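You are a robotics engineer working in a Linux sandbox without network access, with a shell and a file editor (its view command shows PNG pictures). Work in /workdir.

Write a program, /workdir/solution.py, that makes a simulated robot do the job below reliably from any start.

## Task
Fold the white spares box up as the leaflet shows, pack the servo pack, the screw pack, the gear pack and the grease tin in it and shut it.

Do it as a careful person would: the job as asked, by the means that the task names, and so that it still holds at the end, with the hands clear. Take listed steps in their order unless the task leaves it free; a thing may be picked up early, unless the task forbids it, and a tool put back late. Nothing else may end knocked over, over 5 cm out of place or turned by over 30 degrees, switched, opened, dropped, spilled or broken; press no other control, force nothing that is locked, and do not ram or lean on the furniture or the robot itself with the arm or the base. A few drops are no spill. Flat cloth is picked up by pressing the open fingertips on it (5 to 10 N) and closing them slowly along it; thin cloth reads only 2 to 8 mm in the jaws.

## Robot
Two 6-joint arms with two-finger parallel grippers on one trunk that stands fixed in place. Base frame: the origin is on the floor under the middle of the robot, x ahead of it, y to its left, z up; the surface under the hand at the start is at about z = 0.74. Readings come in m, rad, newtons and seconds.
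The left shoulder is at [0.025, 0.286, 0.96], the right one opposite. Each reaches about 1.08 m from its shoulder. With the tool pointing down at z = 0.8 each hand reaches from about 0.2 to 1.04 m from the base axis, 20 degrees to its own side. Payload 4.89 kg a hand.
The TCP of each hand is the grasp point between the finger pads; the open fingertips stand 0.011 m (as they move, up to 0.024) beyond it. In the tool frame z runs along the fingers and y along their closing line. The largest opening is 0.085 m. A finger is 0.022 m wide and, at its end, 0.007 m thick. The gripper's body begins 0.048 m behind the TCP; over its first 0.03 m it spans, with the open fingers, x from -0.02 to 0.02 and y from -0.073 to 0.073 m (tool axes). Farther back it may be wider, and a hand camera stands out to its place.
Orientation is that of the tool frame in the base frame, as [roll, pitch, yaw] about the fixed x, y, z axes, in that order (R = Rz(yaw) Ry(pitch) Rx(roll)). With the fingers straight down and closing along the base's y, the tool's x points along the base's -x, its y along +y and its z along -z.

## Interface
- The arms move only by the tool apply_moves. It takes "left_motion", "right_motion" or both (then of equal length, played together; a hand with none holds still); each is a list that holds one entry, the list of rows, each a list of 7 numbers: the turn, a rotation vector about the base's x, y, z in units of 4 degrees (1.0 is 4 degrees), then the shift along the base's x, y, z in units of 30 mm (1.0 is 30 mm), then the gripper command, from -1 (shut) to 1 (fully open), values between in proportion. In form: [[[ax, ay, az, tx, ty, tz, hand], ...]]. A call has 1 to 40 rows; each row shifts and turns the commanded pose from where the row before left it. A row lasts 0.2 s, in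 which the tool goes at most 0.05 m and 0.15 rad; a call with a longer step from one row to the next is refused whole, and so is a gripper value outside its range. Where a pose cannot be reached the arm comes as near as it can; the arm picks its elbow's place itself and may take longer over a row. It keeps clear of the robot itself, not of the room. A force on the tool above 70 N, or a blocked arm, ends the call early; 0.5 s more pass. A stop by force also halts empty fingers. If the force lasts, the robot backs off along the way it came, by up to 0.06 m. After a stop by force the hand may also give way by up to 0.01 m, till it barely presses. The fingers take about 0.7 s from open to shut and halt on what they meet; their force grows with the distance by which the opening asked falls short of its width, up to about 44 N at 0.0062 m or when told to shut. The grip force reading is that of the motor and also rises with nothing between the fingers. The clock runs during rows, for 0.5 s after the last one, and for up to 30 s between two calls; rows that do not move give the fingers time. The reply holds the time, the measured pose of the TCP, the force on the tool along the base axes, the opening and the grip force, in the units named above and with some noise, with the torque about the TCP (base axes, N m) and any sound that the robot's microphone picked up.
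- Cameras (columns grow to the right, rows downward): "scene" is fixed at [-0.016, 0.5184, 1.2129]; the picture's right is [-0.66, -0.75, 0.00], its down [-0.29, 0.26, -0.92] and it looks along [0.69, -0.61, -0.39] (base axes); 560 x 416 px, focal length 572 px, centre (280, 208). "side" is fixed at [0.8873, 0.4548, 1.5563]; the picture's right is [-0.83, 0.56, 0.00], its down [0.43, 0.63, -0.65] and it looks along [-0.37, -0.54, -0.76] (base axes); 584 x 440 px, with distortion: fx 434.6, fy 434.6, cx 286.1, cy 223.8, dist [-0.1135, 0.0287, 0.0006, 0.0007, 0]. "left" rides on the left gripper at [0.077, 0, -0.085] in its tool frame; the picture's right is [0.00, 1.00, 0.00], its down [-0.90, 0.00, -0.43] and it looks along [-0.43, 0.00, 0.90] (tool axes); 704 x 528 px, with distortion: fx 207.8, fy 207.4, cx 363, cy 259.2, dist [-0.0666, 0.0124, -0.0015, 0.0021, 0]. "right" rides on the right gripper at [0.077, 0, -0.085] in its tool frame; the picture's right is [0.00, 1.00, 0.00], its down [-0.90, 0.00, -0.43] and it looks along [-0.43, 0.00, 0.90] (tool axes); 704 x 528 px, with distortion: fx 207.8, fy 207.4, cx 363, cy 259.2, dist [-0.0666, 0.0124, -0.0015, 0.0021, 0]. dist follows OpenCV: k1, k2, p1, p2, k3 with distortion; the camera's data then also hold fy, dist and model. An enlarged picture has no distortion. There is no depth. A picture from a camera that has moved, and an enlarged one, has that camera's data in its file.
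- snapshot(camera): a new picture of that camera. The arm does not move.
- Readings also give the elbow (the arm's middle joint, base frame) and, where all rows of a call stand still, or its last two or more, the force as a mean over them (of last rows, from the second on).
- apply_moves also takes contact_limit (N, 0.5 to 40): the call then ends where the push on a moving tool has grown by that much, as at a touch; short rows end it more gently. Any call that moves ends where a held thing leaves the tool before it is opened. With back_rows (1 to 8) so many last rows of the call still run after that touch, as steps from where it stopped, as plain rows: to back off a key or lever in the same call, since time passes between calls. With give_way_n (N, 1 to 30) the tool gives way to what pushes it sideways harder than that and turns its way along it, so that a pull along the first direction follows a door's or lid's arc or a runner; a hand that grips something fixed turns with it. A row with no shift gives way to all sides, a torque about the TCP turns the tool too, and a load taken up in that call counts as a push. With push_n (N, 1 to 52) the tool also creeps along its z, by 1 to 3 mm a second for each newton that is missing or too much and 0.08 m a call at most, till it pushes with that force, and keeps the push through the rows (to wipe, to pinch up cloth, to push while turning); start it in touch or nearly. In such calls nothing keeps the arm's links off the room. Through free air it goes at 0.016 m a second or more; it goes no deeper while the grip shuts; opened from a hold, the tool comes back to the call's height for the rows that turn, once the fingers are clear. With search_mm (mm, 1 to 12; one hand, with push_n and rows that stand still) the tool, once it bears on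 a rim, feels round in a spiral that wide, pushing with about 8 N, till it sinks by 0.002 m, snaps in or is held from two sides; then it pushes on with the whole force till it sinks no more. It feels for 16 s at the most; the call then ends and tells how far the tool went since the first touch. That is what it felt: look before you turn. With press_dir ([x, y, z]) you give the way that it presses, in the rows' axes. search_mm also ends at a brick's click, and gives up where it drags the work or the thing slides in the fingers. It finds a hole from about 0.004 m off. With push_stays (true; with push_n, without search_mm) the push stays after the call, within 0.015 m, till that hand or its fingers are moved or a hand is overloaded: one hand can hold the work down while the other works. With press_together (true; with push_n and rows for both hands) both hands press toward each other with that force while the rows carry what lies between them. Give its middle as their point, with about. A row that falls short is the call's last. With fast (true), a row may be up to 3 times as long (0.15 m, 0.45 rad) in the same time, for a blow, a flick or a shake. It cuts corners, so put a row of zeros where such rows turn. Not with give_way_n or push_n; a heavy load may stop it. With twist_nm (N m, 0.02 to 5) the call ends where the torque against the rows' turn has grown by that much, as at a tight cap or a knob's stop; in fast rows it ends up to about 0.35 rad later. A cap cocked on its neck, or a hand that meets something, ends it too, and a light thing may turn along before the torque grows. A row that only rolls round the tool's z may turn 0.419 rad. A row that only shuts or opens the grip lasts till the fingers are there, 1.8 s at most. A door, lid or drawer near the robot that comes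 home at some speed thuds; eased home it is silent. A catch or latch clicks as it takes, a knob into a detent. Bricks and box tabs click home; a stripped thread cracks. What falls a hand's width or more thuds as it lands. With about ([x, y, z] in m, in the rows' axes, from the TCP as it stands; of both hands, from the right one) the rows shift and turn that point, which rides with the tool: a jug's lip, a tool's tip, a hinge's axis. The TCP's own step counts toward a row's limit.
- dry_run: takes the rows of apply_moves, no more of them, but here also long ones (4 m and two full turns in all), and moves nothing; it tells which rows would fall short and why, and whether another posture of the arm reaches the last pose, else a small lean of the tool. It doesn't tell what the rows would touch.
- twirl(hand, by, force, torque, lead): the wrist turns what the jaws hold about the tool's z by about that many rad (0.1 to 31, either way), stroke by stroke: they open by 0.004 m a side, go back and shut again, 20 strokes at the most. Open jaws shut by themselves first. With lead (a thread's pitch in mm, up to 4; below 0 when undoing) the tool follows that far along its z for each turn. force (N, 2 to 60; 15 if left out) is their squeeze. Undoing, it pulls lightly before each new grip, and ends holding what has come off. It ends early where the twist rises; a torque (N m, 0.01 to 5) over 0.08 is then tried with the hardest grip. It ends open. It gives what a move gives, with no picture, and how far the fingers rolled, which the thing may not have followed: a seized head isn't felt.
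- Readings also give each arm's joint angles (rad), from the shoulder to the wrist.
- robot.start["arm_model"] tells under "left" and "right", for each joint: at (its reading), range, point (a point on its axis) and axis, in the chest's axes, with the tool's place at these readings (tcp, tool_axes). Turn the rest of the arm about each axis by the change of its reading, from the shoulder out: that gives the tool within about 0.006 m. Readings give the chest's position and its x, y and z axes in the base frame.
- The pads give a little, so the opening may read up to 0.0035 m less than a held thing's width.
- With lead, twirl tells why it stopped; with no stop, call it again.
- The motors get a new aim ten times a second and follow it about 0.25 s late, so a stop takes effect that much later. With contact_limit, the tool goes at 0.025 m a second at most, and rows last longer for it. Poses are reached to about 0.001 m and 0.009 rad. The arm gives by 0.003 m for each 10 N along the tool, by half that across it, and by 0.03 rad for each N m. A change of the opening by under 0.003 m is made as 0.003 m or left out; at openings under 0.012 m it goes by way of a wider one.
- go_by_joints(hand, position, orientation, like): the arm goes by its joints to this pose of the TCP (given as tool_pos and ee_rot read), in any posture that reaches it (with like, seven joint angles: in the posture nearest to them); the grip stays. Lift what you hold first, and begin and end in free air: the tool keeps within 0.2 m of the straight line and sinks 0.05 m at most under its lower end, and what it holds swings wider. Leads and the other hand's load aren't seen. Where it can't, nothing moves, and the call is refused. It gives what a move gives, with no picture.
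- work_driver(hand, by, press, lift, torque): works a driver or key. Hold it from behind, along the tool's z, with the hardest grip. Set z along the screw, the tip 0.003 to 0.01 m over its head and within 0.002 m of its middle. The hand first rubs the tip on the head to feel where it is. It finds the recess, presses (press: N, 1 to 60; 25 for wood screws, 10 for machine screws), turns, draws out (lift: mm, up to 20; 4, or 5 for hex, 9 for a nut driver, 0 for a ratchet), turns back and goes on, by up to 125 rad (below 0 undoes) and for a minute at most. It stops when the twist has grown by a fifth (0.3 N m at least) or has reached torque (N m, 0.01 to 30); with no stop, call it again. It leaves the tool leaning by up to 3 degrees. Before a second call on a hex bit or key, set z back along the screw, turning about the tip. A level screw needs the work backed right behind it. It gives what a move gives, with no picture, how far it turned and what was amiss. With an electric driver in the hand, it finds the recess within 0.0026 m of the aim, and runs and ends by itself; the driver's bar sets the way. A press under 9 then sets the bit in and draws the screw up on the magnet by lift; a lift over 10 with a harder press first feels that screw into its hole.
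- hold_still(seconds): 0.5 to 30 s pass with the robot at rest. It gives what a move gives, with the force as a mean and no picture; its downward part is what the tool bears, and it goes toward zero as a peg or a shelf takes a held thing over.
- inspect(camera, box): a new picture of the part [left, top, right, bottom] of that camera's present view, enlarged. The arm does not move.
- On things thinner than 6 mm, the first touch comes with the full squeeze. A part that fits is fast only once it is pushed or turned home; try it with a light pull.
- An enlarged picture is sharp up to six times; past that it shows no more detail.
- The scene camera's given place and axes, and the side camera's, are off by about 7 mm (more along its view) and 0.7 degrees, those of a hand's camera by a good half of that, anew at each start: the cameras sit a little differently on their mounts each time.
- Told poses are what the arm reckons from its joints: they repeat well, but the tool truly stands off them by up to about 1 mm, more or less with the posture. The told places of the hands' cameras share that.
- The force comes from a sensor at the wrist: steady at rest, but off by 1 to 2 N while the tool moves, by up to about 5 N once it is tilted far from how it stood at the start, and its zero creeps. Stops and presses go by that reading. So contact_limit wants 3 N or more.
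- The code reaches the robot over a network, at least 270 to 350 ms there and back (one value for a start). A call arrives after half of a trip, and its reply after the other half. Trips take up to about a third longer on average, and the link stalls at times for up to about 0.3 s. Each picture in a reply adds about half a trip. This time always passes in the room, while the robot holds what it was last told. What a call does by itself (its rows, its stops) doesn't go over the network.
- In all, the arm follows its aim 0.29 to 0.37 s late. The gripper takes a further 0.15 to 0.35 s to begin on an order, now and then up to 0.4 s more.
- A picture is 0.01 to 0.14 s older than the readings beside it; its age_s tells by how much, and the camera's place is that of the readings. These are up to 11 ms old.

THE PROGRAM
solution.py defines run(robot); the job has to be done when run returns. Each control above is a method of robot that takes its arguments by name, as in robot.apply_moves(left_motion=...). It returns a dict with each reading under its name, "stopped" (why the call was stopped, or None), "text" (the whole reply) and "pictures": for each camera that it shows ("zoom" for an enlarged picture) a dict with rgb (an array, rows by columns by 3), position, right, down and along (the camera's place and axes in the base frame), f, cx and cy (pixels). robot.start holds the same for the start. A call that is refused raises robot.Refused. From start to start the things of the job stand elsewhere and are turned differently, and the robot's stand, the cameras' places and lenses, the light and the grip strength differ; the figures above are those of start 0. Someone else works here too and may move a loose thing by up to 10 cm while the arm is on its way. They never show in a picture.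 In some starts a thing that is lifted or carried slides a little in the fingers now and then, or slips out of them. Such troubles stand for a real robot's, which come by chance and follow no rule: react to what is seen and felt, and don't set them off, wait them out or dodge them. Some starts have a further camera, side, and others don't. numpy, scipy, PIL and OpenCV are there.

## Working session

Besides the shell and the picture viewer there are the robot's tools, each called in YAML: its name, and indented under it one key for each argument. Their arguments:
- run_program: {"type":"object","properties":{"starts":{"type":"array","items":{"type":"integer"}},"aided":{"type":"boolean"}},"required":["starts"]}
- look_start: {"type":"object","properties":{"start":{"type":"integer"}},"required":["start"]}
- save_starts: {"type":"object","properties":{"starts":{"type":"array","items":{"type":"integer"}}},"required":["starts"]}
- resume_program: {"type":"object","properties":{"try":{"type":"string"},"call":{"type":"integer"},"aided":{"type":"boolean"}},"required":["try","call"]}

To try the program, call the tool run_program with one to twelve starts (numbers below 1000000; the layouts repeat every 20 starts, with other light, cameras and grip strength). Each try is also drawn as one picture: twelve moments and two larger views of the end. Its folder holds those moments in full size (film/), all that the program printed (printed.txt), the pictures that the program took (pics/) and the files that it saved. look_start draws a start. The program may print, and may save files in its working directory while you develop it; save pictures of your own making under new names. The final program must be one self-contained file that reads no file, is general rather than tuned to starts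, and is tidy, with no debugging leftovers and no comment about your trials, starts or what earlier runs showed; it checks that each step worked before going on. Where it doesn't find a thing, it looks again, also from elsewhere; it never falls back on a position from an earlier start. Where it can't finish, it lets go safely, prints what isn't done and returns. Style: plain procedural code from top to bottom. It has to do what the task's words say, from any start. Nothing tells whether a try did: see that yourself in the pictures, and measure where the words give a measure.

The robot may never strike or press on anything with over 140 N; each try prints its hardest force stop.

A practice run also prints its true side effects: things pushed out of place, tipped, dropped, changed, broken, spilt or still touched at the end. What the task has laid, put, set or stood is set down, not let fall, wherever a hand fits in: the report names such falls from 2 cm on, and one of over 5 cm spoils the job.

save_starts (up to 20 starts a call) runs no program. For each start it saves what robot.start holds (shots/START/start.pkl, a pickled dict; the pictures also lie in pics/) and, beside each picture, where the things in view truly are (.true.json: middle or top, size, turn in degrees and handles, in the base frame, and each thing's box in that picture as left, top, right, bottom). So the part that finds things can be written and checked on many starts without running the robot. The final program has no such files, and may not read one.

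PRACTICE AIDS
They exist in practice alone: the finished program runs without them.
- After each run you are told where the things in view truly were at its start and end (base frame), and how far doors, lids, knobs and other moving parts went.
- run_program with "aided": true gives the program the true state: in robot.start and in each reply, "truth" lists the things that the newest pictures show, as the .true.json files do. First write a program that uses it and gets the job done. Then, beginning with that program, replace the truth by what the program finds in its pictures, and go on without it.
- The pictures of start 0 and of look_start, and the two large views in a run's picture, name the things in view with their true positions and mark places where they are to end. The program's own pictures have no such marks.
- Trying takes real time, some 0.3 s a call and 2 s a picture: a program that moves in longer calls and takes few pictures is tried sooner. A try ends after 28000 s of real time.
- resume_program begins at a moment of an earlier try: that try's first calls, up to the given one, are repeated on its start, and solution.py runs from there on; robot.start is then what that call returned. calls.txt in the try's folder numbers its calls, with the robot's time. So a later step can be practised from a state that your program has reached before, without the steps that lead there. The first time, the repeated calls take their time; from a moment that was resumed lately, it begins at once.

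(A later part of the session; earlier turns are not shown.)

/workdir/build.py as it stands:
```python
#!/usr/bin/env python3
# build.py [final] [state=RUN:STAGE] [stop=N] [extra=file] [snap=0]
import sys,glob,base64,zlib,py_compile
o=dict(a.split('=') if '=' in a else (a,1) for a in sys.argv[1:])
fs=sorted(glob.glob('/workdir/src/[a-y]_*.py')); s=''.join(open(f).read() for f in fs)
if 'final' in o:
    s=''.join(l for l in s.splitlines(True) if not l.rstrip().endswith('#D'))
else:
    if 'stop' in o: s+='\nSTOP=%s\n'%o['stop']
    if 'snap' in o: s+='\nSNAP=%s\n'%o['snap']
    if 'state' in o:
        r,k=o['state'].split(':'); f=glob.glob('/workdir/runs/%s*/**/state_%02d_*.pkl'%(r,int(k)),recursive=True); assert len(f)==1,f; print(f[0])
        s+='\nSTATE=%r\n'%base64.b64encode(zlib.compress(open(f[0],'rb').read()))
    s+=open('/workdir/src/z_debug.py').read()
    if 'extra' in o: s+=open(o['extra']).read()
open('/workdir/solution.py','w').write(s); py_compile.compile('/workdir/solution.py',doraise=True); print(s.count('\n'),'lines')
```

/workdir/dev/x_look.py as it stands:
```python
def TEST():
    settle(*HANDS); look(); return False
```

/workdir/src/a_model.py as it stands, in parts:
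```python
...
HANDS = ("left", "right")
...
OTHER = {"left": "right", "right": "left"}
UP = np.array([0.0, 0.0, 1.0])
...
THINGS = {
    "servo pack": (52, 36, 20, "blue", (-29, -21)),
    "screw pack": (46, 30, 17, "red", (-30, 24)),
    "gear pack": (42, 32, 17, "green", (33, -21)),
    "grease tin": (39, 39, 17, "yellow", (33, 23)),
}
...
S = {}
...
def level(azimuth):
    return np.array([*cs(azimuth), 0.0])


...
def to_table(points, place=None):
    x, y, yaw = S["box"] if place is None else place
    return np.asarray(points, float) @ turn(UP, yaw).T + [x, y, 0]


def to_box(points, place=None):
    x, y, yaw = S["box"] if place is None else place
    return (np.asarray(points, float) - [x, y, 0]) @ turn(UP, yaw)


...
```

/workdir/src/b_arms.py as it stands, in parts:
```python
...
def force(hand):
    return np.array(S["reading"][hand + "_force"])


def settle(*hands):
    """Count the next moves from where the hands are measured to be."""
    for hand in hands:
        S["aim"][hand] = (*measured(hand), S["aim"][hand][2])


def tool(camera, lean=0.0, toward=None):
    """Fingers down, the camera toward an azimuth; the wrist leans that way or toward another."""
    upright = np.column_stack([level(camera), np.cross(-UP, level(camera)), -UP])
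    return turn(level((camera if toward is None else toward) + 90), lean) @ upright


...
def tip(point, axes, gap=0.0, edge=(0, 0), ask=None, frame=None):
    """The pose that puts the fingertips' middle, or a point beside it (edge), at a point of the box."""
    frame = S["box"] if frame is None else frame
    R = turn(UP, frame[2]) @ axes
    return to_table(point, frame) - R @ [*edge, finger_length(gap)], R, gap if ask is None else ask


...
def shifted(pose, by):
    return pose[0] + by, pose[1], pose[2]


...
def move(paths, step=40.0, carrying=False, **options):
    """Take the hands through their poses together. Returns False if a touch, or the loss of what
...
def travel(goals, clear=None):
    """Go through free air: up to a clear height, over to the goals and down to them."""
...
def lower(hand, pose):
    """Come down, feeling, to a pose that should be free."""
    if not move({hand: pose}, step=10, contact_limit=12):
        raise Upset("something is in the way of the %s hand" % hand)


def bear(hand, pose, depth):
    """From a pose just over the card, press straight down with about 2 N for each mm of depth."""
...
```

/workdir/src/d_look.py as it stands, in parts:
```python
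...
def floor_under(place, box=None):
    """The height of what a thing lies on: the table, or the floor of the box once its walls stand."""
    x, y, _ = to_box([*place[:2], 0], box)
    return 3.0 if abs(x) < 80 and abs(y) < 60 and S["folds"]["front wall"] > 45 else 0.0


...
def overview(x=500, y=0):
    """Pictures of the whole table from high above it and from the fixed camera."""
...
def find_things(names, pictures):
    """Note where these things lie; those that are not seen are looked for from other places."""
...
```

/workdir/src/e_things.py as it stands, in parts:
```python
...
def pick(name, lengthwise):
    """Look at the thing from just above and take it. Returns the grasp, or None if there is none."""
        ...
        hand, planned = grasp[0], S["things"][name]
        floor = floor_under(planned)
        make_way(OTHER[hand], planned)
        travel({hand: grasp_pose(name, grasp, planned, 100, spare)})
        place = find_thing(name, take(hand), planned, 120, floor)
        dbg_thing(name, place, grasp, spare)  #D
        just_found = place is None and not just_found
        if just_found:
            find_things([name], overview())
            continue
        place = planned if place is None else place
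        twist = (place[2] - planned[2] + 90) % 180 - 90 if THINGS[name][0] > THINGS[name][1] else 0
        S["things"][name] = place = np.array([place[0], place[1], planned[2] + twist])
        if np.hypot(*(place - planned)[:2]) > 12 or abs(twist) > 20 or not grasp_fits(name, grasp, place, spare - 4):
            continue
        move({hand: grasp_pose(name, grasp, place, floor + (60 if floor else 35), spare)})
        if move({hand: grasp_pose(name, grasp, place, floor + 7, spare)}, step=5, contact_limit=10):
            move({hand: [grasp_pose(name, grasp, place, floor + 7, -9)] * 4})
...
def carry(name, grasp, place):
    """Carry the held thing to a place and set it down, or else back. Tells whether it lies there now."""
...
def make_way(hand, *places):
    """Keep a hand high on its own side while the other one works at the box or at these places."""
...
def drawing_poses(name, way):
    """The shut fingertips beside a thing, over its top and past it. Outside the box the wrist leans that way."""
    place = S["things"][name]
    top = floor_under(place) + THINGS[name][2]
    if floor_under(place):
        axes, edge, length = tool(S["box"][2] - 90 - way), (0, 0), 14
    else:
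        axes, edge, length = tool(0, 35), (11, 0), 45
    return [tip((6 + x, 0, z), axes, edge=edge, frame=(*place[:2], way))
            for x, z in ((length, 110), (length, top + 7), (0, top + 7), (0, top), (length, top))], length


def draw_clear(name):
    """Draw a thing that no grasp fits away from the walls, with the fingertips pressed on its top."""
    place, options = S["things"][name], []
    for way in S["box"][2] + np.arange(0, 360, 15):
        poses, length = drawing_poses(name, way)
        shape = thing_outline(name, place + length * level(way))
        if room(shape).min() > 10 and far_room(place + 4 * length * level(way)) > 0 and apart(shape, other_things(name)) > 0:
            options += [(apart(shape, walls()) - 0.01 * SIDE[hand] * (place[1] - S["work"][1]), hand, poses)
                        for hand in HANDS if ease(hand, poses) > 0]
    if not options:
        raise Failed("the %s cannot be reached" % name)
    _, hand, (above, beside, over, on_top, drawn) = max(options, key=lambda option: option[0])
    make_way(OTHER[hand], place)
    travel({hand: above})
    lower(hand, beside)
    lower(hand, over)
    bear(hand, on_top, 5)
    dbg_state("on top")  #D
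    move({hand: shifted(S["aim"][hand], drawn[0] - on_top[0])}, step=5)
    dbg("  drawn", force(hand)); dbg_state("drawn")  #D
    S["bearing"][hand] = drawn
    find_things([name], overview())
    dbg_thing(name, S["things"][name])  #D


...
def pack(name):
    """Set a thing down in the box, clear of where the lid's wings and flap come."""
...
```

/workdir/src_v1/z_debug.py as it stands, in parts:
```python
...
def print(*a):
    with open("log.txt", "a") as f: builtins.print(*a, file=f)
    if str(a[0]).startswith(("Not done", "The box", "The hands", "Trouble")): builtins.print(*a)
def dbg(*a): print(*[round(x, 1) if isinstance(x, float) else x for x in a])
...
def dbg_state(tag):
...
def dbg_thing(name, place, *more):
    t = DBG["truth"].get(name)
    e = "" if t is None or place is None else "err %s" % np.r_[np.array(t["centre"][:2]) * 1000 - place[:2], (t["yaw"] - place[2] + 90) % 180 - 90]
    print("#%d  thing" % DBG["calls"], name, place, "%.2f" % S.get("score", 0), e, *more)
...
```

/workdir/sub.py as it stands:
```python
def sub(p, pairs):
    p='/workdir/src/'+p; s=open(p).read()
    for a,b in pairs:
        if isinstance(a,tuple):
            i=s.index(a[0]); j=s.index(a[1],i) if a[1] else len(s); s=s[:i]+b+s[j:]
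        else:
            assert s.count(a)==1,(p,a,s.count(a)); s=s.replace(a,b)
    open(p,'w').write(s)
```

resume_program:
  try: "070_start136"
  call: 40
  aided: true

```text
start 136: the program ran to its end; ended at 163 s after 36 calls; force stops 0; side effects: none; picture: runs/072_start136/film.png
truly, at the start (base frame, m): white spares box middle [0.573, 0.023, 0.741], turned -58.0 degrees; servo pack middle [0.714, 0.28, 0.75], turned 173.0 degrees; white spares box inside top [0.575, 0.024, 0.743], turned -58.0 degrees; screw pack middle [0.686, -0.258, 0.748], turned -156.0 degrees; gear pack middle [0.507, 0.199, 0.748], turned -90.0 degrees; grease tin middle [0.662, -0.158, 0.748], turned -166.0 degrees; turntable middle [0.67, -0.415, 0.766], turned -90.0 degrees; white spares box left back ear middle [0.591, 0.159, 0.741], turned to 0.0 degrees (shut 90.0, open 0.0); white spares box left side middle [0.517, 0.114, 0.741], turned to -0.0 degrees (shut 90.0, open 0.0); ring bearing middle [0.55, -0.385, 0.745], turned -90.0 degrees; white spares box left lid wing middle [0.67, 0.194, 0.741], turned to 0.0 degrees (shut 90.0, open 0.0); white spares box left front ear middle [0.443, 0.068, 0.741], turned to -0.0 degrees (shut 90.0, open 0.0); white spares box right front ear middle [0.555, -0.114, 0.741], turned to -0.0 degrees (shut 90.0, open 0.0); large servo middle [0.725, -0.505, 0.76], turned -90.0 degrees; white spares box right side middle [0.629, -0.069, 0.741], turned to -0.0 degrees (shut 90.0, open 0.0); base motor middle [0.54, -0.47, 0.755], turned -90.0 degrees
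truly, at the end (base frame, m): white spares box middle [0.528, 0.044, 0.742], turned -89.0 degrees; servo pack middle [0.714, 0.28, 0.75], turned 173.0 degrees; white spares box inside top [0.53, 0.044, 0.743], turned -89.0 degrees; screw pack middle [0.686, -0.258, 0.748], turned -156.0 degrees; gear pack middle [0.449, 0.22, 0.748], turned -90.0 degrees; grease tin middle [0.662, -0.158, 0.748], turned -166.0 degrees; white spares box left back ear middle [0.613, 0.143, 0.762], turned to 0.0 degrees (shut 90.0, open 0.0); white spares box right back ear middle [0.617, -0.061, 0.742], turned to 0.1 degrees (shut 90.0, open 0.0); white spares box left side middle [0.526, 0.141, 0.762], turned to 52.8 degrees (shut 90.0, open 0.0); white spares box left lid wing middle [0.698, 0.143, 0.742], turned to 0.1 degrees (shut 90.0, open 0.0); white spares box right lid wing middle [0.702, -0.048, 0.742], turned to 0.0 degrees (shut 90.0, open 0.0); white spares box right side middle [0.53, -0.063, 0.742], turned to 0.1 degrees (shut 90.0, open 0.0); white spares box back wall middle [0.615, 0.046, 0.742], turned to 0.0 degrees (shut 90.0, open 0.0); white spares box lid middle [0.697, 0.048, 0.742], turned to -0.0 degrees (shut 90.0, open 0.0); white spares box left front ear middle [0.439, 0.14, 0.762], turned to -0.0 degrees (shut 90.0, open 0.0); white spares box right front ear middle [0.442, -0.064, 0.742], turned to 0.0 degrees (shut 90.0, open 0.0)
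truly, parts that move: white spares box left back ear turns from 90 (shut) to 0 (open) degrees: 0 at the start, 0 to 0 on the way, 0 at the end; white spares box left side turns from 90 (shut) to 0 (open) degrees: -0 at the start, -0 to 89.1 on the way, 52.8 at the end; white spares box left lid wing turns from 90 (shut) to 0 (open) degrees: 0 at the start, 0 to 0.1 on the way, 0.1 at the end; white spares box left front ear turns from 90 (shut) to 0 (open) degrees: -0 at the start, -0 to -0 on the way, -0 at the end; white spares box right front ear turns from 90 (shut) to 0 (open) degrees: -0 at the start, -0 to -0 on the way, 0 at the end; white spares box right side turns from 90 (shut) to 0 (open) degrees: -0 at the start, -0 to 0.1 on the way, 0.1 at the end; white spares box back wall turns from 90 (shut) to 0 (open) degrees: -0 at the start, -0 to 0.1 on the way, 0 at the end; white spares box lid turns from 90 (shut) to 0 (open) degrees: -0 at the start, -0.1 to -0 on the way, -0 at the end
The box is folded, packed and shut.
```

```bash
cd /workdir && d=$(ls -d runs/* | tail -1); echo $d; cut -c1-150 $d/log.txt; ./build.py state=071_start136:2 stop=3 extra=dev/x_look.py
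```

```text
runs/072_start136
#43 look [573.9  21.8 -58.3] 0.94  err [-0.1  0.1  0.2] ls=56(53)
  unseen gear pack [470. 220.  90.] 0.25 2
  MOVED gear pack [470. 220.  90.] [452. 157.  90.] 0.81
== stage 1 slide_blank call 48 t 107.5
#51  thing gear pack [452. 157.  88.] 0.93 err [-1.  0.  1.] ('left', 90, 0) 22
  gripped 41.9
  carried gear pack [450. 220.  90.] True 41.9
#58  thing gear pack [449. 220.  90.] 0.91 err [0. 0. 0.]
#61 look [573.9  21.8 -58.4] 0.97  err [-0.1 -0.   0.3] ls=56(53)
  unseen gear pack [449. 220.  90.] 0.16 2
  pinched 3.2 [ 1.6 -3.2 11.7]
#75 look [528.3  45.  -89.2] 0.98  err [ 0.7 -0.4  0.3] ls=56(53)
#76 end box [ 0.6 -0.3  0.3] tilt 0 ls=53
The box is folded, packed and shut.
/workdir/runs/071_start136/state_02_049.pkl
1784 lines
```

resume_program:
  try: "070_start136"
  call: 49
  aided: true

```text
start 136: the program ran to its end; ended at 257 s after 61 calls; force stops 1, the hardest at 70 N; side effects: none; picture: runs/073_start136/film.png
truly, at the start (base frame, m): white spares box middle [0.573, 0.023, 0.741], turned -58.0 degrees; servo pack middle [0.714, 0.28, 0.75], turned 173.0 degrees; white spares box inside top [0.575, 0.024, 0.743], turned -58.0 degrees; screw pack middle [0.686, -0.258, 0.748], turned -156.0 degrees; gear pack middle [0.507, 0.199, 0.748], turned -90.0 degrees; grease tin middle [0.662, -0.158, 0.748], turned -166.0 degrees; turntable middle [0.67, -0.415, 0.766], turned -90.0 degrees; white spares box left back ear middle [0.591, 0.159, 0.741], turned to 0.0 degrees (shut 90.0, open 0.0); white spares box left side middle [0.517, 0.114, 0.741], turned to -0.0 degrees (shut 90.0, open 0.0); ring bearing middle [0.55, -0.385, 0.745], turned -90.0 degrees; white spares box left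 lid wing middle [0.67, 0.194, 0.741], turned to 0.0 degrees (shut 90.0, open 0.0); white spares box left front ear middle [0.443, 0.068, 0.741], turned to -0.0 degrees (shut 90.0, open 0.0); white spares box right front ear middle [0.555, -0.114, 0.741], turned to -0.0 degrees (shut 90.0, open 0.0); large servo middle [0.725, -0.505, 0.76], turned -90.0 degrees; white spares box right side middle [0.629, -0.069, 0.741], turned to -0.0 degrees (shut 90.0, open 0.0); base motor middle [0.54, -0.47, 0.755], turned -90.0 degrees
truly, at the end (base frame, m): white spares box middle [0.528, 0.041, 0.741], turned -88.0 degrees; servo pack middle [0.714, 0.28, 0.75], turned 173.0 degrees; white spares box inside top [0.53, 0.041, 0.743], turned -88.0 degrees; screw pack middle [0.686, -0.258, 0.748], turned -156.0 degrees; gear pack middle [0.45, 0.21, 0.748], turned 0.0 degrees; grease tin middle [0.662, -0.158, 0.748], turned -166.0 degrees; white spares box left back ear middle [0.612, 0.14, 0.762], turned to 0.0 degrees (shut 90.0, open 0.0); white spares box right back ear middle [0.617, -0.053, 0.762], turned to 0.1 degrees (shut 90.0, open 0.0); white spares box right side middle [0.531, -0.056, 0.762], turned to 53.5 degrees (shut 90.0, open 0.0); white spares box left side middle [0.526, 0.138, 0.762], turned to 52.7 degrees (shut 90.0, open 0.0); white spares box left lid wing middle [0.698, 0.141, 0.742], turned to 0.1 degrees (shut 90.0, open 0.0); white spares box right lid wing middle [0.703, -0.05, 0.742], turned to 0.0 degrees (shut 90.0, open 0.0); white spares box back wall middle [0.615, 0.043, 0.742], turned to 0.0 degrees (shut 90.0, open 0.0); white spares box lid middle [0.697, 0.046, 0.742], turned to -0.0 degrees (shut 90.0, open 0.0); white spares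 box right front ear middle [0.443, -0.058, 0.762], turned to 0.0 degrees (shut 90.0, open 0.0); white spares box left front ear middle [0.438, 0.136, 0.762], turned to 0.1 degrees (shut 90.0, open 0.0)
truly, parts that move: white spares box left back ear turns from 90 (shut) to 0 (open) degrees: 0 at the start, 0 to 0 on the way, 0 at the end; white spares box left side turns from 90 (shut) to 0 (open) degrees: -0 at the start, -0 to 89 on the way, 52.7 at the end; white spares box left lid wing turns from 90 (shut) to 0 (open) degrees: 0 at the start, 0 to 0.1 on the way, 0.1 at the end; white spares box left front ear turns from 90 (shut) to 0 (open) degrees: -0 at the start, -0 to 0.1 on the way, 0.1 at the end; white spares box right front ear turns from 90 (shut) to 0 (open) degrees: -0 at the start, -0 to -0 on the way, 0 at the end; white spares box right side turns from 90 (shut) to 0 (open) degrees: -0 at the start, -0 to 55 on the way, 53.5 at the end; white spares box lid turns from 90 (shut) to 0 (open) degrees: 0 at the start, -0.1 to 0 on the way, -0 at the end; white spares box right back ear turns from 90 (shut) to 0 (open) degrees: 0.1 at the start, 0.1 to 0.1 on the way, 0.1 at the end
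Trouble: stopped in row 6 (left hand): the force on the tool passed its limit at 70 N (the readings are from after the stop); the commanded pose is now the measured one.
The box is folded, packed and shut.
```

```bash
cd /workdir && d=$(ls -d runs/* | tail -1); echo $d; cut -c1-150 $d/log.txt; ls $d/pics | grep zoom.png
```

```text
runs/073_start136
#52 look [528.8  40.9 -88.8] 0.97  err [0.2 0.  0.1] ls=56(53)
  MOVED gear pack [470. 220.  90.] [455. 169.  90.] 0.46
== stage 2 raise_second_side call 52 t 121.5
#60 look [529.   40.6 -88.8] 0.74  err [-0.1 -0.1  0.1] ls=55(53)
mounts [-0.3 -8.2 -3.7  0.3 -0.5  0.1  0.3] [ 0.4  2.1 -5.2 -0.3  0.3  0.4 -0. ]
bear [ 1.6 -2.1 15.2]
#68 on top box [-0.1 -0.2  0.2] tilt 0 ls=53
  ## #69 stopped in row 6 (left hand): the force on the tool passed its limit at 70 N (the readings are from after the stop); the commanded pose is no
Trouble: stopped in row 6 (left hand): the force on the tool passed its limit at 70 N (the readings are from after the stop); the commanded pose is no
#74 look [528.9  40.7 -88.8] 0.96  err [ 0.1 -0.2  0.2] ls=55(53)
  MOVED gear pack [455. 169.  90.] [452. 184.  90.] 0.60
#82 look [528.8  40.5 -88.7] 0.75  err [-0.2 -0.  -0. ] ls=55(53)
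mounts [-0.6 -8.7 -2.8  0.4 -0.4 -0.1 -0. ] [ 0.5  2.3 -5.4 -0.3  0.4  0.2 -0. ]
#86  thing gear pack [453. 182.  90.] 0.74 err [-1.  0.  0.] ('left', 0, 0) 22
  gripped 32.0
  carried gear pack [450. 210. 180.] True 32.0
#93  thing gear pack [450. 211.   0.] 0.91 err [ 0. -1.  0.]
#96 look [528.6  40.2 -88.7] 0.97  err [-0.4  0.1  0.1] ls=55(53)
bear [-0.7 -2.  25.7]
  edge off -1.0 felt 9.4
  end 6.9
#109 look [528.6  41.4 -88.7] 0.98  err [ 0.1 -0.3  0.2] ls=55(53) rs=56(54)
#110 end box [ 0.1 -0.4  0.2] tilt 0 ls=53 rs=54
The box is folded, packed and shut.
090_zoom.png
141_zoom.png
```

```bash
cd /workdir && grep "##" runs/073_start136/log.txt; grep -n "^6[3-9] \|^7[0-2] " runs/073_start136/calls.txt; ls runs/073_start136/film; python3 - <<'E'
from PIL import Image
a=Image.open('/workdir/runs/073_start136/pics/090_zoom.png'); print(a.size); a.save('/workdir/m.png')
E
```

```text
  ## #69 stopped in row 6 (left hand): the force on the tool passed its limit at 70 N (the readings are from after the stop); the commanded pose is now the measured one gaps 0.0 0.0 [ 0.3 -0.1  2.7]
63:63 145.6 s apply_moves
64:64 149.9 s apply_moves
65:65 152.6 s apply_moves
66:66 154.3 s apply_moves
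67:67 155.4 s apply_moves
68:68 155.7 s inspect
69:69 157.8 s apply_moves
70:70 160.0 s apply_moves
71:71 162.5 s apply_moves
72:72 166.7 s apply_moves
00_96s.png
01_109s.png
02_116s.png
03_134s.png
04_142s.png
05_158s.png
06_167s.png
07_191s.png
08_202s.png
09_225s.png
10_237s.png
11_257s.png
(560, 416)
```

View /workdir/m.png

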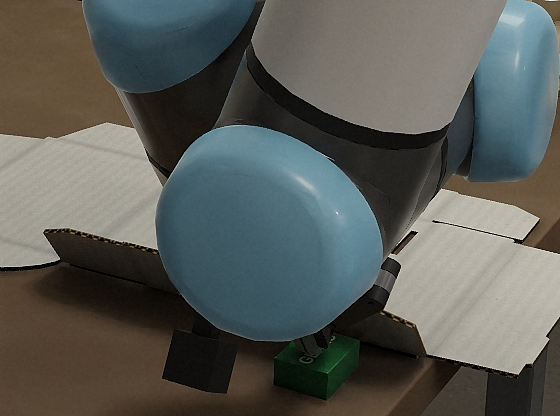

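```bash
cd /workdir && python3 - <<'E'
from sub import sub
sub('e_things.py',[(('    bear(hand, on_top, 5)','    find_things([name], overview())\n    dbg_thing(name, S'),'''    move({hand: on_top}, step=3)
    dbg("  on top", force(hand)); dbg_state("on top")  #D
    move({hand: [on_top] * 4 + [drawn]}, step=3, push_n=5, press_dir=[0, 0, -1])
    settle(hand)
    dbg("  drawn", force(hand), S["aim"][hand][0] - drawn[0]); dbg_state("drawn")  #D
'''),('tip((6 + x, 0, z)','tip((4 + x, 0, z)')])
E
./build.py state=071_start136:2 stop=3 extra=dev/x_look.py
```

```text
/workdir/runs/071_start136/state_02_049.pkl
1784 lines
```

resume_program:
  try: "070_start136"
  call: 49
  aided: true

```text
start 136: the program ran to its end; ended at 237 s after 52 calls; force stops 0; side effects: none; picture: runs/074_start136/film.png
truly, at the start (base frame, m): white spares box middle [0.573, 0.023, 0.741], turned -58.0 degrees; servo pack middle [0.714, 0.28, 0.75], turned 173.0 degrees; white spares box inside top [0.575, 0.024, 0.743], turned -58.0 degrees; screw pack middle [0.686, -0.258, 0.748], turned -156.0 degrees; gear pack middle [0.507, 0.199, 0.748], turned -90.0 degrees; grease tin middle [0.662, -0.158, 0.748], turned -166.0 degrees; turntable middle [0.67, -0.415, 0.766], turned -90.0 degrees; white spares box left back ear middle [0.591, 0.159, 0.741], turned to 0.0 degrees (shut 90.0, open 0.0); white spares box left side middle [0.517, 0.114, 0.741], turned to -0.0 degrees (shut 90.0, open 0.0); ring bearing middle [0.55, -0.385, 0.745], turned -90.0 degrees; white spares box left lid wing middle [0.67, 0.194, 0.741], turned to 0.0 degrees (shut 90.0, open 0.0); white spares box left front ear middle [0.443, 0.068, 0.741], turned to -0.0 degrees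 (shut 90.0, open 0.0); white spares box right front ear middle [0.555, -0.114, 0.741], turned to -0.0 degrees (shut 90.0, open 0.0); large servo middle [0.725, -0.505, 0.76], turned -90.0 degrees; white spares box right side middle [0.629, -0.069, 0.741], turned to -0.0 degrees (shut 90.0, open 0.0); base motor middle [0.54, -0.47, 0.755], turned -90.0 degrees
truly, at the end (base frame, m): white spares box middle [0.529, 0.041, 0.741], turned -88.0 degrees; servo pack middle [0.714, 0.28, 0.75], turned 173.0 degrees; white spares box inside top [0.53, 0.041, 0.743], turned -88.0 degrees; screw pack middle [0.686, -0.258, 0.748], turned -156.0 degrees; gear pack middle [0.449, 0.22, 0.748], turned -90.0 degrees; grease tin middle [0.662, -0.158, 0.748], turned -166.0 degrees; white spares box left back ear middle [0.613, 0.14, 0.762], turned to 0.0 degrees (shut 90.0, open 0.0); white spares box right back ear middle [0.618, -0.053, 0.762], turned to 0.1 degrees (shut 90.0, open 0.0); white spares box right side middle [0.531, -0.056, 0.762], turned to 54.2 degrees (shut 90.0, open 0.0); white spares box left side middle [0.526, 0.138, 0.762], turned to 52.7 degrees (shut 90.0, open 0.0); white spares box left lid wing middle [0.698, 0.141, 0.742], turned to 0.1 degrees (shut 90.0, open 0.0); white spares box right lid wing middle [0.703, -0.05, 0.742], turned to 0.0 degrees (shut 90.0, open 0.0); white spares box back wall middle [0.616, 0.043, 0.742], turned to 0.0 degrees (shut 90.0, open 0.0); white spares box lid middle [0.698, 0.045, 0.742], turned to -0.0 degrees (shut 90.0, open 0.0); white spares box right front ear middle [0.444, -0.058, 0.762], turned to 0.0 degrees (shut 90.0, open 0.0); white spares box left front ear middle [0.439, 0.135, 0.762], turned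 to 0.1 degrees (shut 90.0, open 0.0)
truly, parts that move: white spares box left back ear turns from 90 (shut) to 0 (open) degrees: 0 at the start, 0 to 0 on the way, 0 at the end; white spares box left side turns from 90 (shut) to 0 (open) degrees: -0 at the start, -0 to 52.8 on the way, 52.7 at the end; white spares box left lid wing turns from 90 (shut) to 0 (open) degrees: 0 at the start, 0 to 0.1 on the way, 0.1 at the end; white spares box left front ear turns from 90 (shut) to 0 (open) degrees: -0 at the start, -0 to 0.1 on the way, 0.1 at the end; white spares box right front ear turns from 90 (shut) to 0 (open) degrees: -0 at the start, -0 to -0 on the way, 0 at the end; white spares box right side turns from 90 (shut) to 0 (open) degrees: -0 at the start, -0 to 54.9 on the way, 54.2 at the end; white spares box right back ear turns from 90 (shut) to 0 (open) degrees: 0.1 at the start, 0.1 to 0.1 on the way, 0.1 at the end; white spares box right lid wing turns from 90 (shut) to 0 (open) degrees: 0 at the start, 0 to 0 on the way, 0 at the end
The box is folded, packed and shut.
```

```bash
cd /workdir && d=$(ls -d runs/* | tail -1); echo $d; cut -c1-250 $d/log.txt; ls $d/pics | grep zoom.png
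```

```text
runs/074_start136
#52 look [528.9  40.6 -88.7] 0.89  err [-0.1 -0.1 -0. ] ls=56(53)
  MOVED gear pack [470. 220.  90.] [455. 169.  90.] 0.45
== stage 2 raise_second_side call 52 t 121.5
#60 look [529.1  40.6 -88.8] 0.73  err [-0.1 -0.3  0.1] ls=55(53)
mounts [-0.3 -8.7 -3.3  0.3 -0.5 -0.   0.1] [ 0.9  2.2 -5.4 -0.3  0.3  0.3 -0.1]
  on top [ 0.  -1.1  2.3]
#67 on top box [-0.1 -0.3  0.1] tilt 0 ls=53
  drawn [ 0.5 -2.3  5.5] [-0.6  0.5 -0.4]
#69 drawn box [-0.1 -0.4  0. ] tilt 0 ls=53
#73  thing gear pack [454. 207.  88.] 0.82 err [-1. -1.  2.]
#76  thing gear pack [454. 207.  90.] 0.92 err [-1. -1.  0.] ('left', 90, 0) 22
  gripped 41.9
  carried gear pack [450. 220.  90.] True 41.9
#83  thing gear pack [450. 220.  90.] 0.93 err [-1.  0.  0.]
#86 look [529.1  40.5 -88.8] 0.97  err [-0.1 -0.3  0.2] ls=55(53)
  confirm 0.96 [-0.1  0.1  0.1]
bear [-1.2 -0.2 23.8]
  edge off -0.3 felt 10.7
  end 7.0
#100 look [528.9  41.1 -88.7] 0.97  err [ 0.3 -0.3  0.6] ls=55(53) rs=57(54)
#101 end box [ 0.3 -0.3  0.6] tilt 0 ls=53 rs=54
The box is folded, packed and shut.
090_zoom.png
092_zoom.png
130_zoom.png
```

```bash
cd /workdir && ls runs/069_start125/*.pkl | tail -4; ls runs/067_start40/*.pkl | tail -4; cat > dev/x_drag.py <<'E'
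def shove(name, hand, azim, length, axes, edge):
    place = S["things"][name]; top = floor_under(place) + THINGS[name][2]
    way = S["box"][2] + azim
    P = lambda x, z: tip(to_box([*(place[:2] + x * level(way)[:2]), z]), axes, edge=edge)
    make_way(OTHER[hand], place)
    travel({hand: P(-5, 110)}); lower(hand, P(-5, top + 7)); move({hand: P(-5, top)}, step=3)
    move({hand: [P(-5, top)] * 4 + [P(length - 5, top)]}, step=3, push_n=5, press_dir=[0, 0, -1]); settle(hand)
    dbg_state("shoved")
    move({hand: shifted(S["aim"][hand], 8 * UP)}, step=4)
    if edge[0]: move({hand: P(-5, top + 8)}, step=10)
    find_things([name], overview()); dbg_thing(name, S["things"][name]); dbg("in box frame", to_box([*S["things"][name][:2], 0]), S["things"][name][2] - S["box"][2])
def TEST():
    settle(*HANDS)
    # gear pack askew under the lid's right edge
    n = "gear pack"
    g = pick(n, False); carry(n, g, np.array([*to_table((175, 150, 0))[:2], S["box"][2] + 45 + 90 - g[1] + 270]))
    shove(n, "right", 180, 70, tool(0, 35), (11, 0))
    pack(n)
    # screw pack into the rear left corner
    n = "screw pack"
    shove(n, "left", 180, 26, tool(-90), (0, 0))
    pack(n)
    n = "servo pack"
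    shove(n, "left", 215, 28, tool(-90), (0, 0))
    pack(n)
    n = "gear pack"
    shove(n, "right", -20, 30, tool(-90), (0, 0))
    pack(n)
    return True
E
./build.py state=067_start40:16 extra=dev/x_drag.py
```

```text
runs/069_start125/state_15_272.pkl
runs/069_start125/state_16_285.pkl
runs/069_start125/state_17_298.pkl
runs/069_start125/state_18_311.pkl
runs/067_start40/state_15_247.pkl
runs/067_start40/state_16_260.pkl
runs/067_start40/state_17_273.pkl
runs/067_start40/state_18_286.pkl
/workdir/runs/067_start40/state_16_260.pkl
1809 lines
```

resume_program:
  try: "067_start40"
  call: 260
  aided: true

```text
start 40: the program ran to its end; ended at 1198 s after 212 calls; force stops 0; side effects: none; picture: runs/075_start40/film.png
truly, at the start (base frame, m): white spares box middle [0.602, -0.045, 0.741], turned -77.0 degrees; servo pack middle [0.571, 0.236, 0.75], turned 169.0 degrees; white spares box inside top [0.604, -0.045, 0.743], turned -77.0 degrees; screw pack middle [0.513, -0.335, 0.748], turned -43.0 degrees; gear pack middle [0.662, 0.191, 0.748], turned -58.0 degrees; grease tin middle [0.788, -0.201, 0.748], turned -176.0 degrees; white spares box left side middle [0.577, 0.059, 0.741], turned to -0.0 degrees (shut 90.0, open 0.0); white spares box left front ear middle [0.492, 0.039, 0.741], turned to -0.0 degrees (shut 90.0, open 0.0); white spares box right front ear middle [0.542, -0.17, 0.741], turned to -0.0 degrees (shut 90.0, open 0.0); white spares box left back ear middle [0.661, 0.079, 0.741], turned to 0.0 degrees (shut 90.0, open 0.0); ring bearing middle [0.55, -0.485, 0.745], turned -90.0 degrees; white spares box right side middle [0.627, -0.149, 0.741], turned to -0.0 degrees (shut 90.0, open 0.0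); turntable middle [0.67, -0.515, 0.766], turned -90.0 degrees; white spares box left lid wing middle [0.747, 0.088, 0.741], turned to 0.0 degrees (shut 90.0, open 0.0); white spares box front wall middle [0.517, -0.065, 0.741], turned to -0.0 degrees (shut 90.0, open 0.0); base motor middle [0.54, -0.57, 0.755], turned -90.0 degrees
truly, at the end (base frame, m): white spares box middle [0.531, 0.034, 0.741], turned -91.0 degrees; servo pack middle [0.509, 0.065, 0.753], turned 90.0 degrees; white spares box inside top [0.533, 0.034, 0.743], turned -91.0 degrees; screw pack middle [0.561, 0.063, 0.751], turned -90.0 degrees; gear pack middle [0.512, 0.001, 0.751], turned -91.0 degrees; grease tin middle [0.788, -0.201, 0.748], turned -176.0 degrees; white spares box left lid wing middle [0.673, 0.109, 0.82], turned to 90.6 degrees (shut 90.0, open 0.0); white spares box lid flap middle [0.729, 0.032, 0.858], turned to 48.1 degrees (shut 90.0, open 0.0); white spares box right lid wing middle [0.672, -0.045, 0.82], turned to 88.8 degrees (shut 90.0, open 0.0); white spares box left side middle [0.532, 0.116, 0.767], turned to 89.6 degrees (shut 90.0, open 0.0); white spares box lid middle [0.681, 0.032, 0.803], turned to 2.5 degrees (shut 90.0, open 0.0); white spares box left back ear middle [0.593, 0.086, 0.767], turned to 85.0 degrees (shut 90.0, open 0.0); white spares box wall top middle [0.473, 0.034, 0.793], turned to 90.3 degrees (shut 90.0, open 0.0); white spares box left front ear middle [0.474, 0.087, 0.767], turned to 89.6 degrees (shut 90.0, open 0.0); white spares box right side middle [0.531, -0.048, 0.767], turned to 89.2 degrees (shut 90.0, open 0.0); white spares box right back ear middle [0.592, -0.02, 0.767], turned to 84.4 degrees (shut 90.0, open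 0.0)
truly, parts that move: white spares box left side turns from 90 (shut) to 0 (open) degrees: -0 at the start, -0 to 153.8 on the way, 89.6 at the end; white spares box left front ear turns from 90 (shut) to 0 (open) degrees: -0 at the start, -49.5 to 153.4 on the way, 89.6 at the end; white spares box right front ear turns from 90 (shut) to 0 (open) degrees: -0 at the start, -39.2 to 153 on the way, 89.6 at the end; white spares box left back ear turns from 90 (shut) to 0 (open) degrees: 0 at the start, -49.9 to 152 on the way, 85 at the end; white spares box right side turns from 90 (shut) to 0 (open) degrees: -0 at the start, -0 to 151.1 on the way, 89.2 at the end; white spares box left lid wing turns from 90 (shut) to 0 (open) degrees: 0 at the start, 0 to 119.9 on the way, 90.6 at the end; white spares box front wall turns from 90 (shut) to 0 (open) degrees: -0 at the start, -0 to 90.3 on the way, 89.4 at the end; white spares box wall top turns from 90 (shut) to 0 (open) degrees: -0 at the start, -0.5 to 90.6 on the way, 90.3 at the end
Not done: pack the gear pack, pack the grease tin, shut the lid (the servo pack could not be set aside).
```

```bash
cd /workdir && d=$(ls -d runs/* | tail -1); echo $d; cut -c1-130 $d/log.txt | sed 's/fw=.*//'
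```

```text
runs/075_start40
#263  thing gear pack [651. 230.  88.] 0.90 err [-1.  0.  2.] ('left', 90, 0) 22
  gripped 42.1
  carried gear pack [ 677.8 -132.4  224.7] True 42.1
#271  thing gear pack [ 678.8 -132.4   44. ] 0.88 err [-0.8 -0.6  0. ]
#277 shoved box [-0.4 -0.3 -0. ] tilt 0 bw=34 flap=48 iw=89 lbe=85 lid=2 llw=91 rbe=84 rfe=90 rlw=89 rs=89
#283  thing gear pack [679. -67.  44.] 0.62 err [0. 1. 0.]
in box frame [109.6 150.9   0. ] 134.3
  on top [ 0.1  1.3 -0.6]
#289 on top box [-0.4 -0.3 -0. ] tilt 0 bw=34 flap=48 iw=89 lbe=85 lid=2 llw=91 rbe=84 rfe=90 rlw=89 rs=89
  drawn [0.1 3.3 4.7] [-0.1  0.9 -0.3]
#291 drawn box [-0.4 -0.3 -0. ] tilt 0 bw=34 flap=48 iw=89 lbe=85 lid=2 llw=91 rbe=84 rfe=90 rlw=89 rs=89
#295  thing gear pack [ 679. -111.   46.] 0.84 err [ 0.  1. -2.]
#298  thing gear pack [ 680. -111.   44.] 0.90 err [-1.  1.  0.] ('right', 180, 0) 22
  gripped 32.1
  carried gear pack [ 650. -130.    0.] True 32.1
#305  thing gear pack [ 650. -131.    0.] 0.91 err [0. 1. 0.]
#307  thing gear pack [ 651. -131.    0.] 0.92 err [-1.  1.  0.] ('right', -90, 0) 22
  gripped 42.1
  carried gear pack [507.5  10.4 -90.3] True 42.1
#314  thing gear pack [513.5   9.4  88. ] 0.48 err [-4.5  0.6  2. ]
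#317 look [528.5  43.5 -90.3] 0.49  err [-0.2 -0.1 -0.1] 
#323 shoved box [-24.4   0.    0.1] tilt 0 bw=34 
#336  thing screw pack [552.  97.  88.] 0.26 err [-1.  0.  2.]
in box frame [-53.6  23.3   0. ] 178.3
  on top [ 0.2 -0.5  0.7]
#342 on top box [-24.7   0.    0.1] tilt 0 bw=34 
  drawn [0.5 2.  4.6] [ 0.1  1.7 -0.6]
#344 drawn box [-11.4   0.4   0.1] tilt 0 bw=34 
#356  thing screw pack [552.  83.  90.] 0.26 err [0. 1. 0.]
  on top [ 0.2 -0.8  0.3]
#362 on top box [-11.4   0.4   0.1] tilt 0 bw=34 
  drawn [1.2 1.7 5. ] [ 0.7  1.1 -0.5]
#364 drawn box [-0.7 -5.4  0.3] tilt 0 bw=34 
#376  thing screw pack [546.  73.  88.] 0.26 err [0. 0. 2.]
#379  thing screw pack [545.  72.  88.] 0.30 err [1. 1. 2.] ('left', 90, 0) 10
  gripped 45.9
  carried screw pack [580. 220.  90.] True 45.9
#386  thing screw pack [581. 220.  88.] 0.70 err [-1.  1.  2.]
#388  thing screw pack [581. 221.  88.] 0.71 err [-1.  0.  2.] ('left', 90, 0) 22
  gripped 46.4
  carried screw pack [ 552.6   73.4 -270.3] True 46.4
#395  thing screw pack [551.6  72.4  88. ] 0.30 err [0.4 1.6 2. ]
#398 look [523.1  43.7 -90.6] 0.52  err [-0.5 -0.2  0.4] 
#404 shoved box [-21.8 -15.9   0.2] tilt 0 bw=34 
#409  thing servo pack [485. 101.  90.] 0.31 err [-1. -4.  1.]
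in box frame [-56.9 -38.7   0. ] 180.6
  on top [ 0.2 -0.7  0.8]
#415 on top box [-21.8 -15.9   0.2] tilt 0 bw=34 
  drawn [-1.9  1.9  5.9] [ 0.5  0.9 -0.5]
#417 drawn box [-10.9  -9.2  -0.1] tilt 0 bw=34 
#421  thing servo pack [492.  89.  90.] 0.28 err [-1. -3.  0.]
  on top [-0.1 -0.8  1.1]
#427 on top box [-10.9  -9.2  -0.1] tilt 0 bw=34 
  drawn [-0.8  2.4  5.4] [-0.2  1.5 -0.8]
#429 drawn box [-1.3  0.8 -0.2] tilt 0 bw=34 
#433  thing servo pack [503.  80.  88.] 0.28 err [-2. -3.  2.]
  on top [ 0.1 -0.4  0.8]
#439 on top box [-1.3  0.8 -0.2] tilt 0 bw=34 
  drawn [-0.3  1.4  3. ] [ 1.4  1.  -0.6]
#441 drawn box [ 9.3  8.2 -0.1] tilt 0 bw=34 
#445  thing servo pack [510.  69.  88.] 0.27 err [-2. -3.  2.]
  on top [ 0.1 -0.5  1.5]
#451 on top box [ 9.3  8.2 -0.1] tilt 0 bw=34 
  drawn [-1.   2.   5.2] [ 0.1  1.1 -0.7]
#453 drawn box [20.9 15.7  0.1] tilt 0 bw=34 
#457  thing servo pack [517.  57.  90.] 0.27 err [-1. -3.  0.]
  on top [-0.3 -0.7  0.9]
#463 on top box [20.9 15.7  0.1] tilt 0 bw=34 
  drawn [ 1.2 -3.3  5. ] [ 0.9 -0.8 -0.4]
#465 drawn box [10.   8.7 -0.1] tilt 0 bw=34 
#469  thing servo pack [510.  68.  90.] 0.27 err [-1. -3.  0.]
Not done: pack the gear pack, pack the grease tin, shut the lid (the servo pack could not be set aside).
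#470 failed box [9.9 8.3 0.1] tilt 0 flap=48 lbe=85 lfe=90 lid=2 llw=91 ls=90 rbe=84 rlw=89 rs=89 wt=90
```

```bash
cd /workdir && for f in runs/067_start*/log.txt runs/069_start*/log.txt; do echo -n "${f:5:12} "; sed -n '/stage 14/,$p' $f | grep -A1 "carried" | grep thing | sed -E 's/.*thing ([a-z]+) [a-z]+ (\[[^]]*\]|None) ([0-9.]+) ?(err )?(.*)/\1 \3 \5;/' | tr -s ' ' | tr '\n' ' '; echo; done; python3 - <<'E'
import glob
from PIL import Image,ImageDraw
fs=sorted(glob.glob('/workdir/runs/075_start40/pics/*_left.png')+glob.glob('/workdir/runs/075_start40/pics/*_right.png'),key=lambda f:int(f.split('/')[-1].split('_')[0]))
print([f.split('/')[-1] for f in fs][:60])
E
```

```text
067_start40/ servo 0.45 [-1.5 0.6 2. ]; screw 0.41 [ 0.4 -0.1 2. ]; gear 0.44 [-1.5 0.6 3. ]; grease 0.58 [0.8 0.6 4. ]; 
067_start42/ servo 0.48 [-0.6 -0.8 0. ]; screw 0.35 [ 1.2 0.4 -2. ]; gear 0.44 [-0.8 -0.3 0. ]; grease 0.56 [ 0.3 1.3 -79. ]; 
067_start43/ servo 0.85 [-1. -1. -1.]; servo 0.47 [-1. -1.4 -1. ]; screw 0.42 [ 0.9 -0.8 3. ]; gear 0.46 [-0.9 -1.2 3. ]; grease 0.60 [ 1. -0.7 -2. ]; 
067_start44/ servo 0.49 [-0. 0.3 2. ]; screw 0.39 [2.6 0.7 2. ]; gear 0.42 [-1.8 1.2 1. ]; grease 0.54 [ 2.4 0.9 20. ]; 
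067_start47/ servo 0.48 [ 0.6 -0.5 1. ]; screw 0.39 [1.4 0.4 1. ]; gear 0.47 [-0.5 0.4 1. ]; grease 0.55 [ 1.7 0.3 -83. ]; 
067_start51/ servo 0.47 [-5.7 -0.6 0. ]; screw 0.43 [1. 0.4 3. ]; gear 0.49 [-0.9 -1. 1. ]; grease 0.61 [ 1.1 0.1 34. ]; 
067_start52/ servo 0.44 [-0.3 -0.4 -1. ]; screw 0.78 [1. 0. 0.]; screw 0.37 [ 1.6 1.4 -1. ]; gear 0.39 [-4.1 -0.5 2. ]; grease 0.54 [ 2.4 0.2 54. ]; 
067_start55/ servo 0.47 [-5. -0. 2.]; screw 0.36 [1.5 0.8 1. ]; gear 0.45 [-1.8 -0.5 2. ]; grease 0.87 [-1. 0. 36.]; grease 0.54 [ 0.4 0.6 34. ]; 
067_start57/ servo 0.47 [-0.5 -0.4 -1. ]; screw 0.37 [ 1.5 1. -1. ]; gear 0.41 [-0.2 0.5 2. ]; grease 0.59 [ 1.9 0.9 10. ]; 
067_start58/ servo 0.43 [-0.4 0.9 -1. ]; screw 0.39 [ 1.3 -1.4 -1. ]; gear 0.43 [0.4 0.6 1. ]; grease 0.58 [ 2.4 -1.4 71. ]; 
069_start125 servo 0.50 [-0.5 -0.1 -1. ]; screw 0.38 [ 0.4 -0.6 -4. ]; gear 0.45 [-1.3 -0.7 -2. ]; grease 0.56 [ 1.7 0.3 -72. ]; 
['306_right.png', '310_left.png', '318_left.png', '329_left.png', '330_right.png', '341_left.png', '342_right.png', '346_right.png', '353_right.png', '355_right.png', '363_right.png', '365_left.png', '366_right.png', '375_left.png', '376_right.png', '379_left.png', '380_right.png', '383_left.png', '384_right.png', '395_left.png', '396_right.png', '399_left.png', '400_right.png', '403_left.png', '404_right.png', '415_left.png', '416_right.png', '419_left.png', '420_right.png', '423_left.png', '424_right.png', '428_left.png', '435_left.png', '437_left.png', '444_left.png', '446_left.png', '447_right.png', '457_left.png', '458_right.png', '469_left.png', '470_right.png', '481_left.png', '482_right.png', '493_left.png', '494_right.png', '505_left.png', '506_right.png', '517_left.png', '518_right.png']
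```

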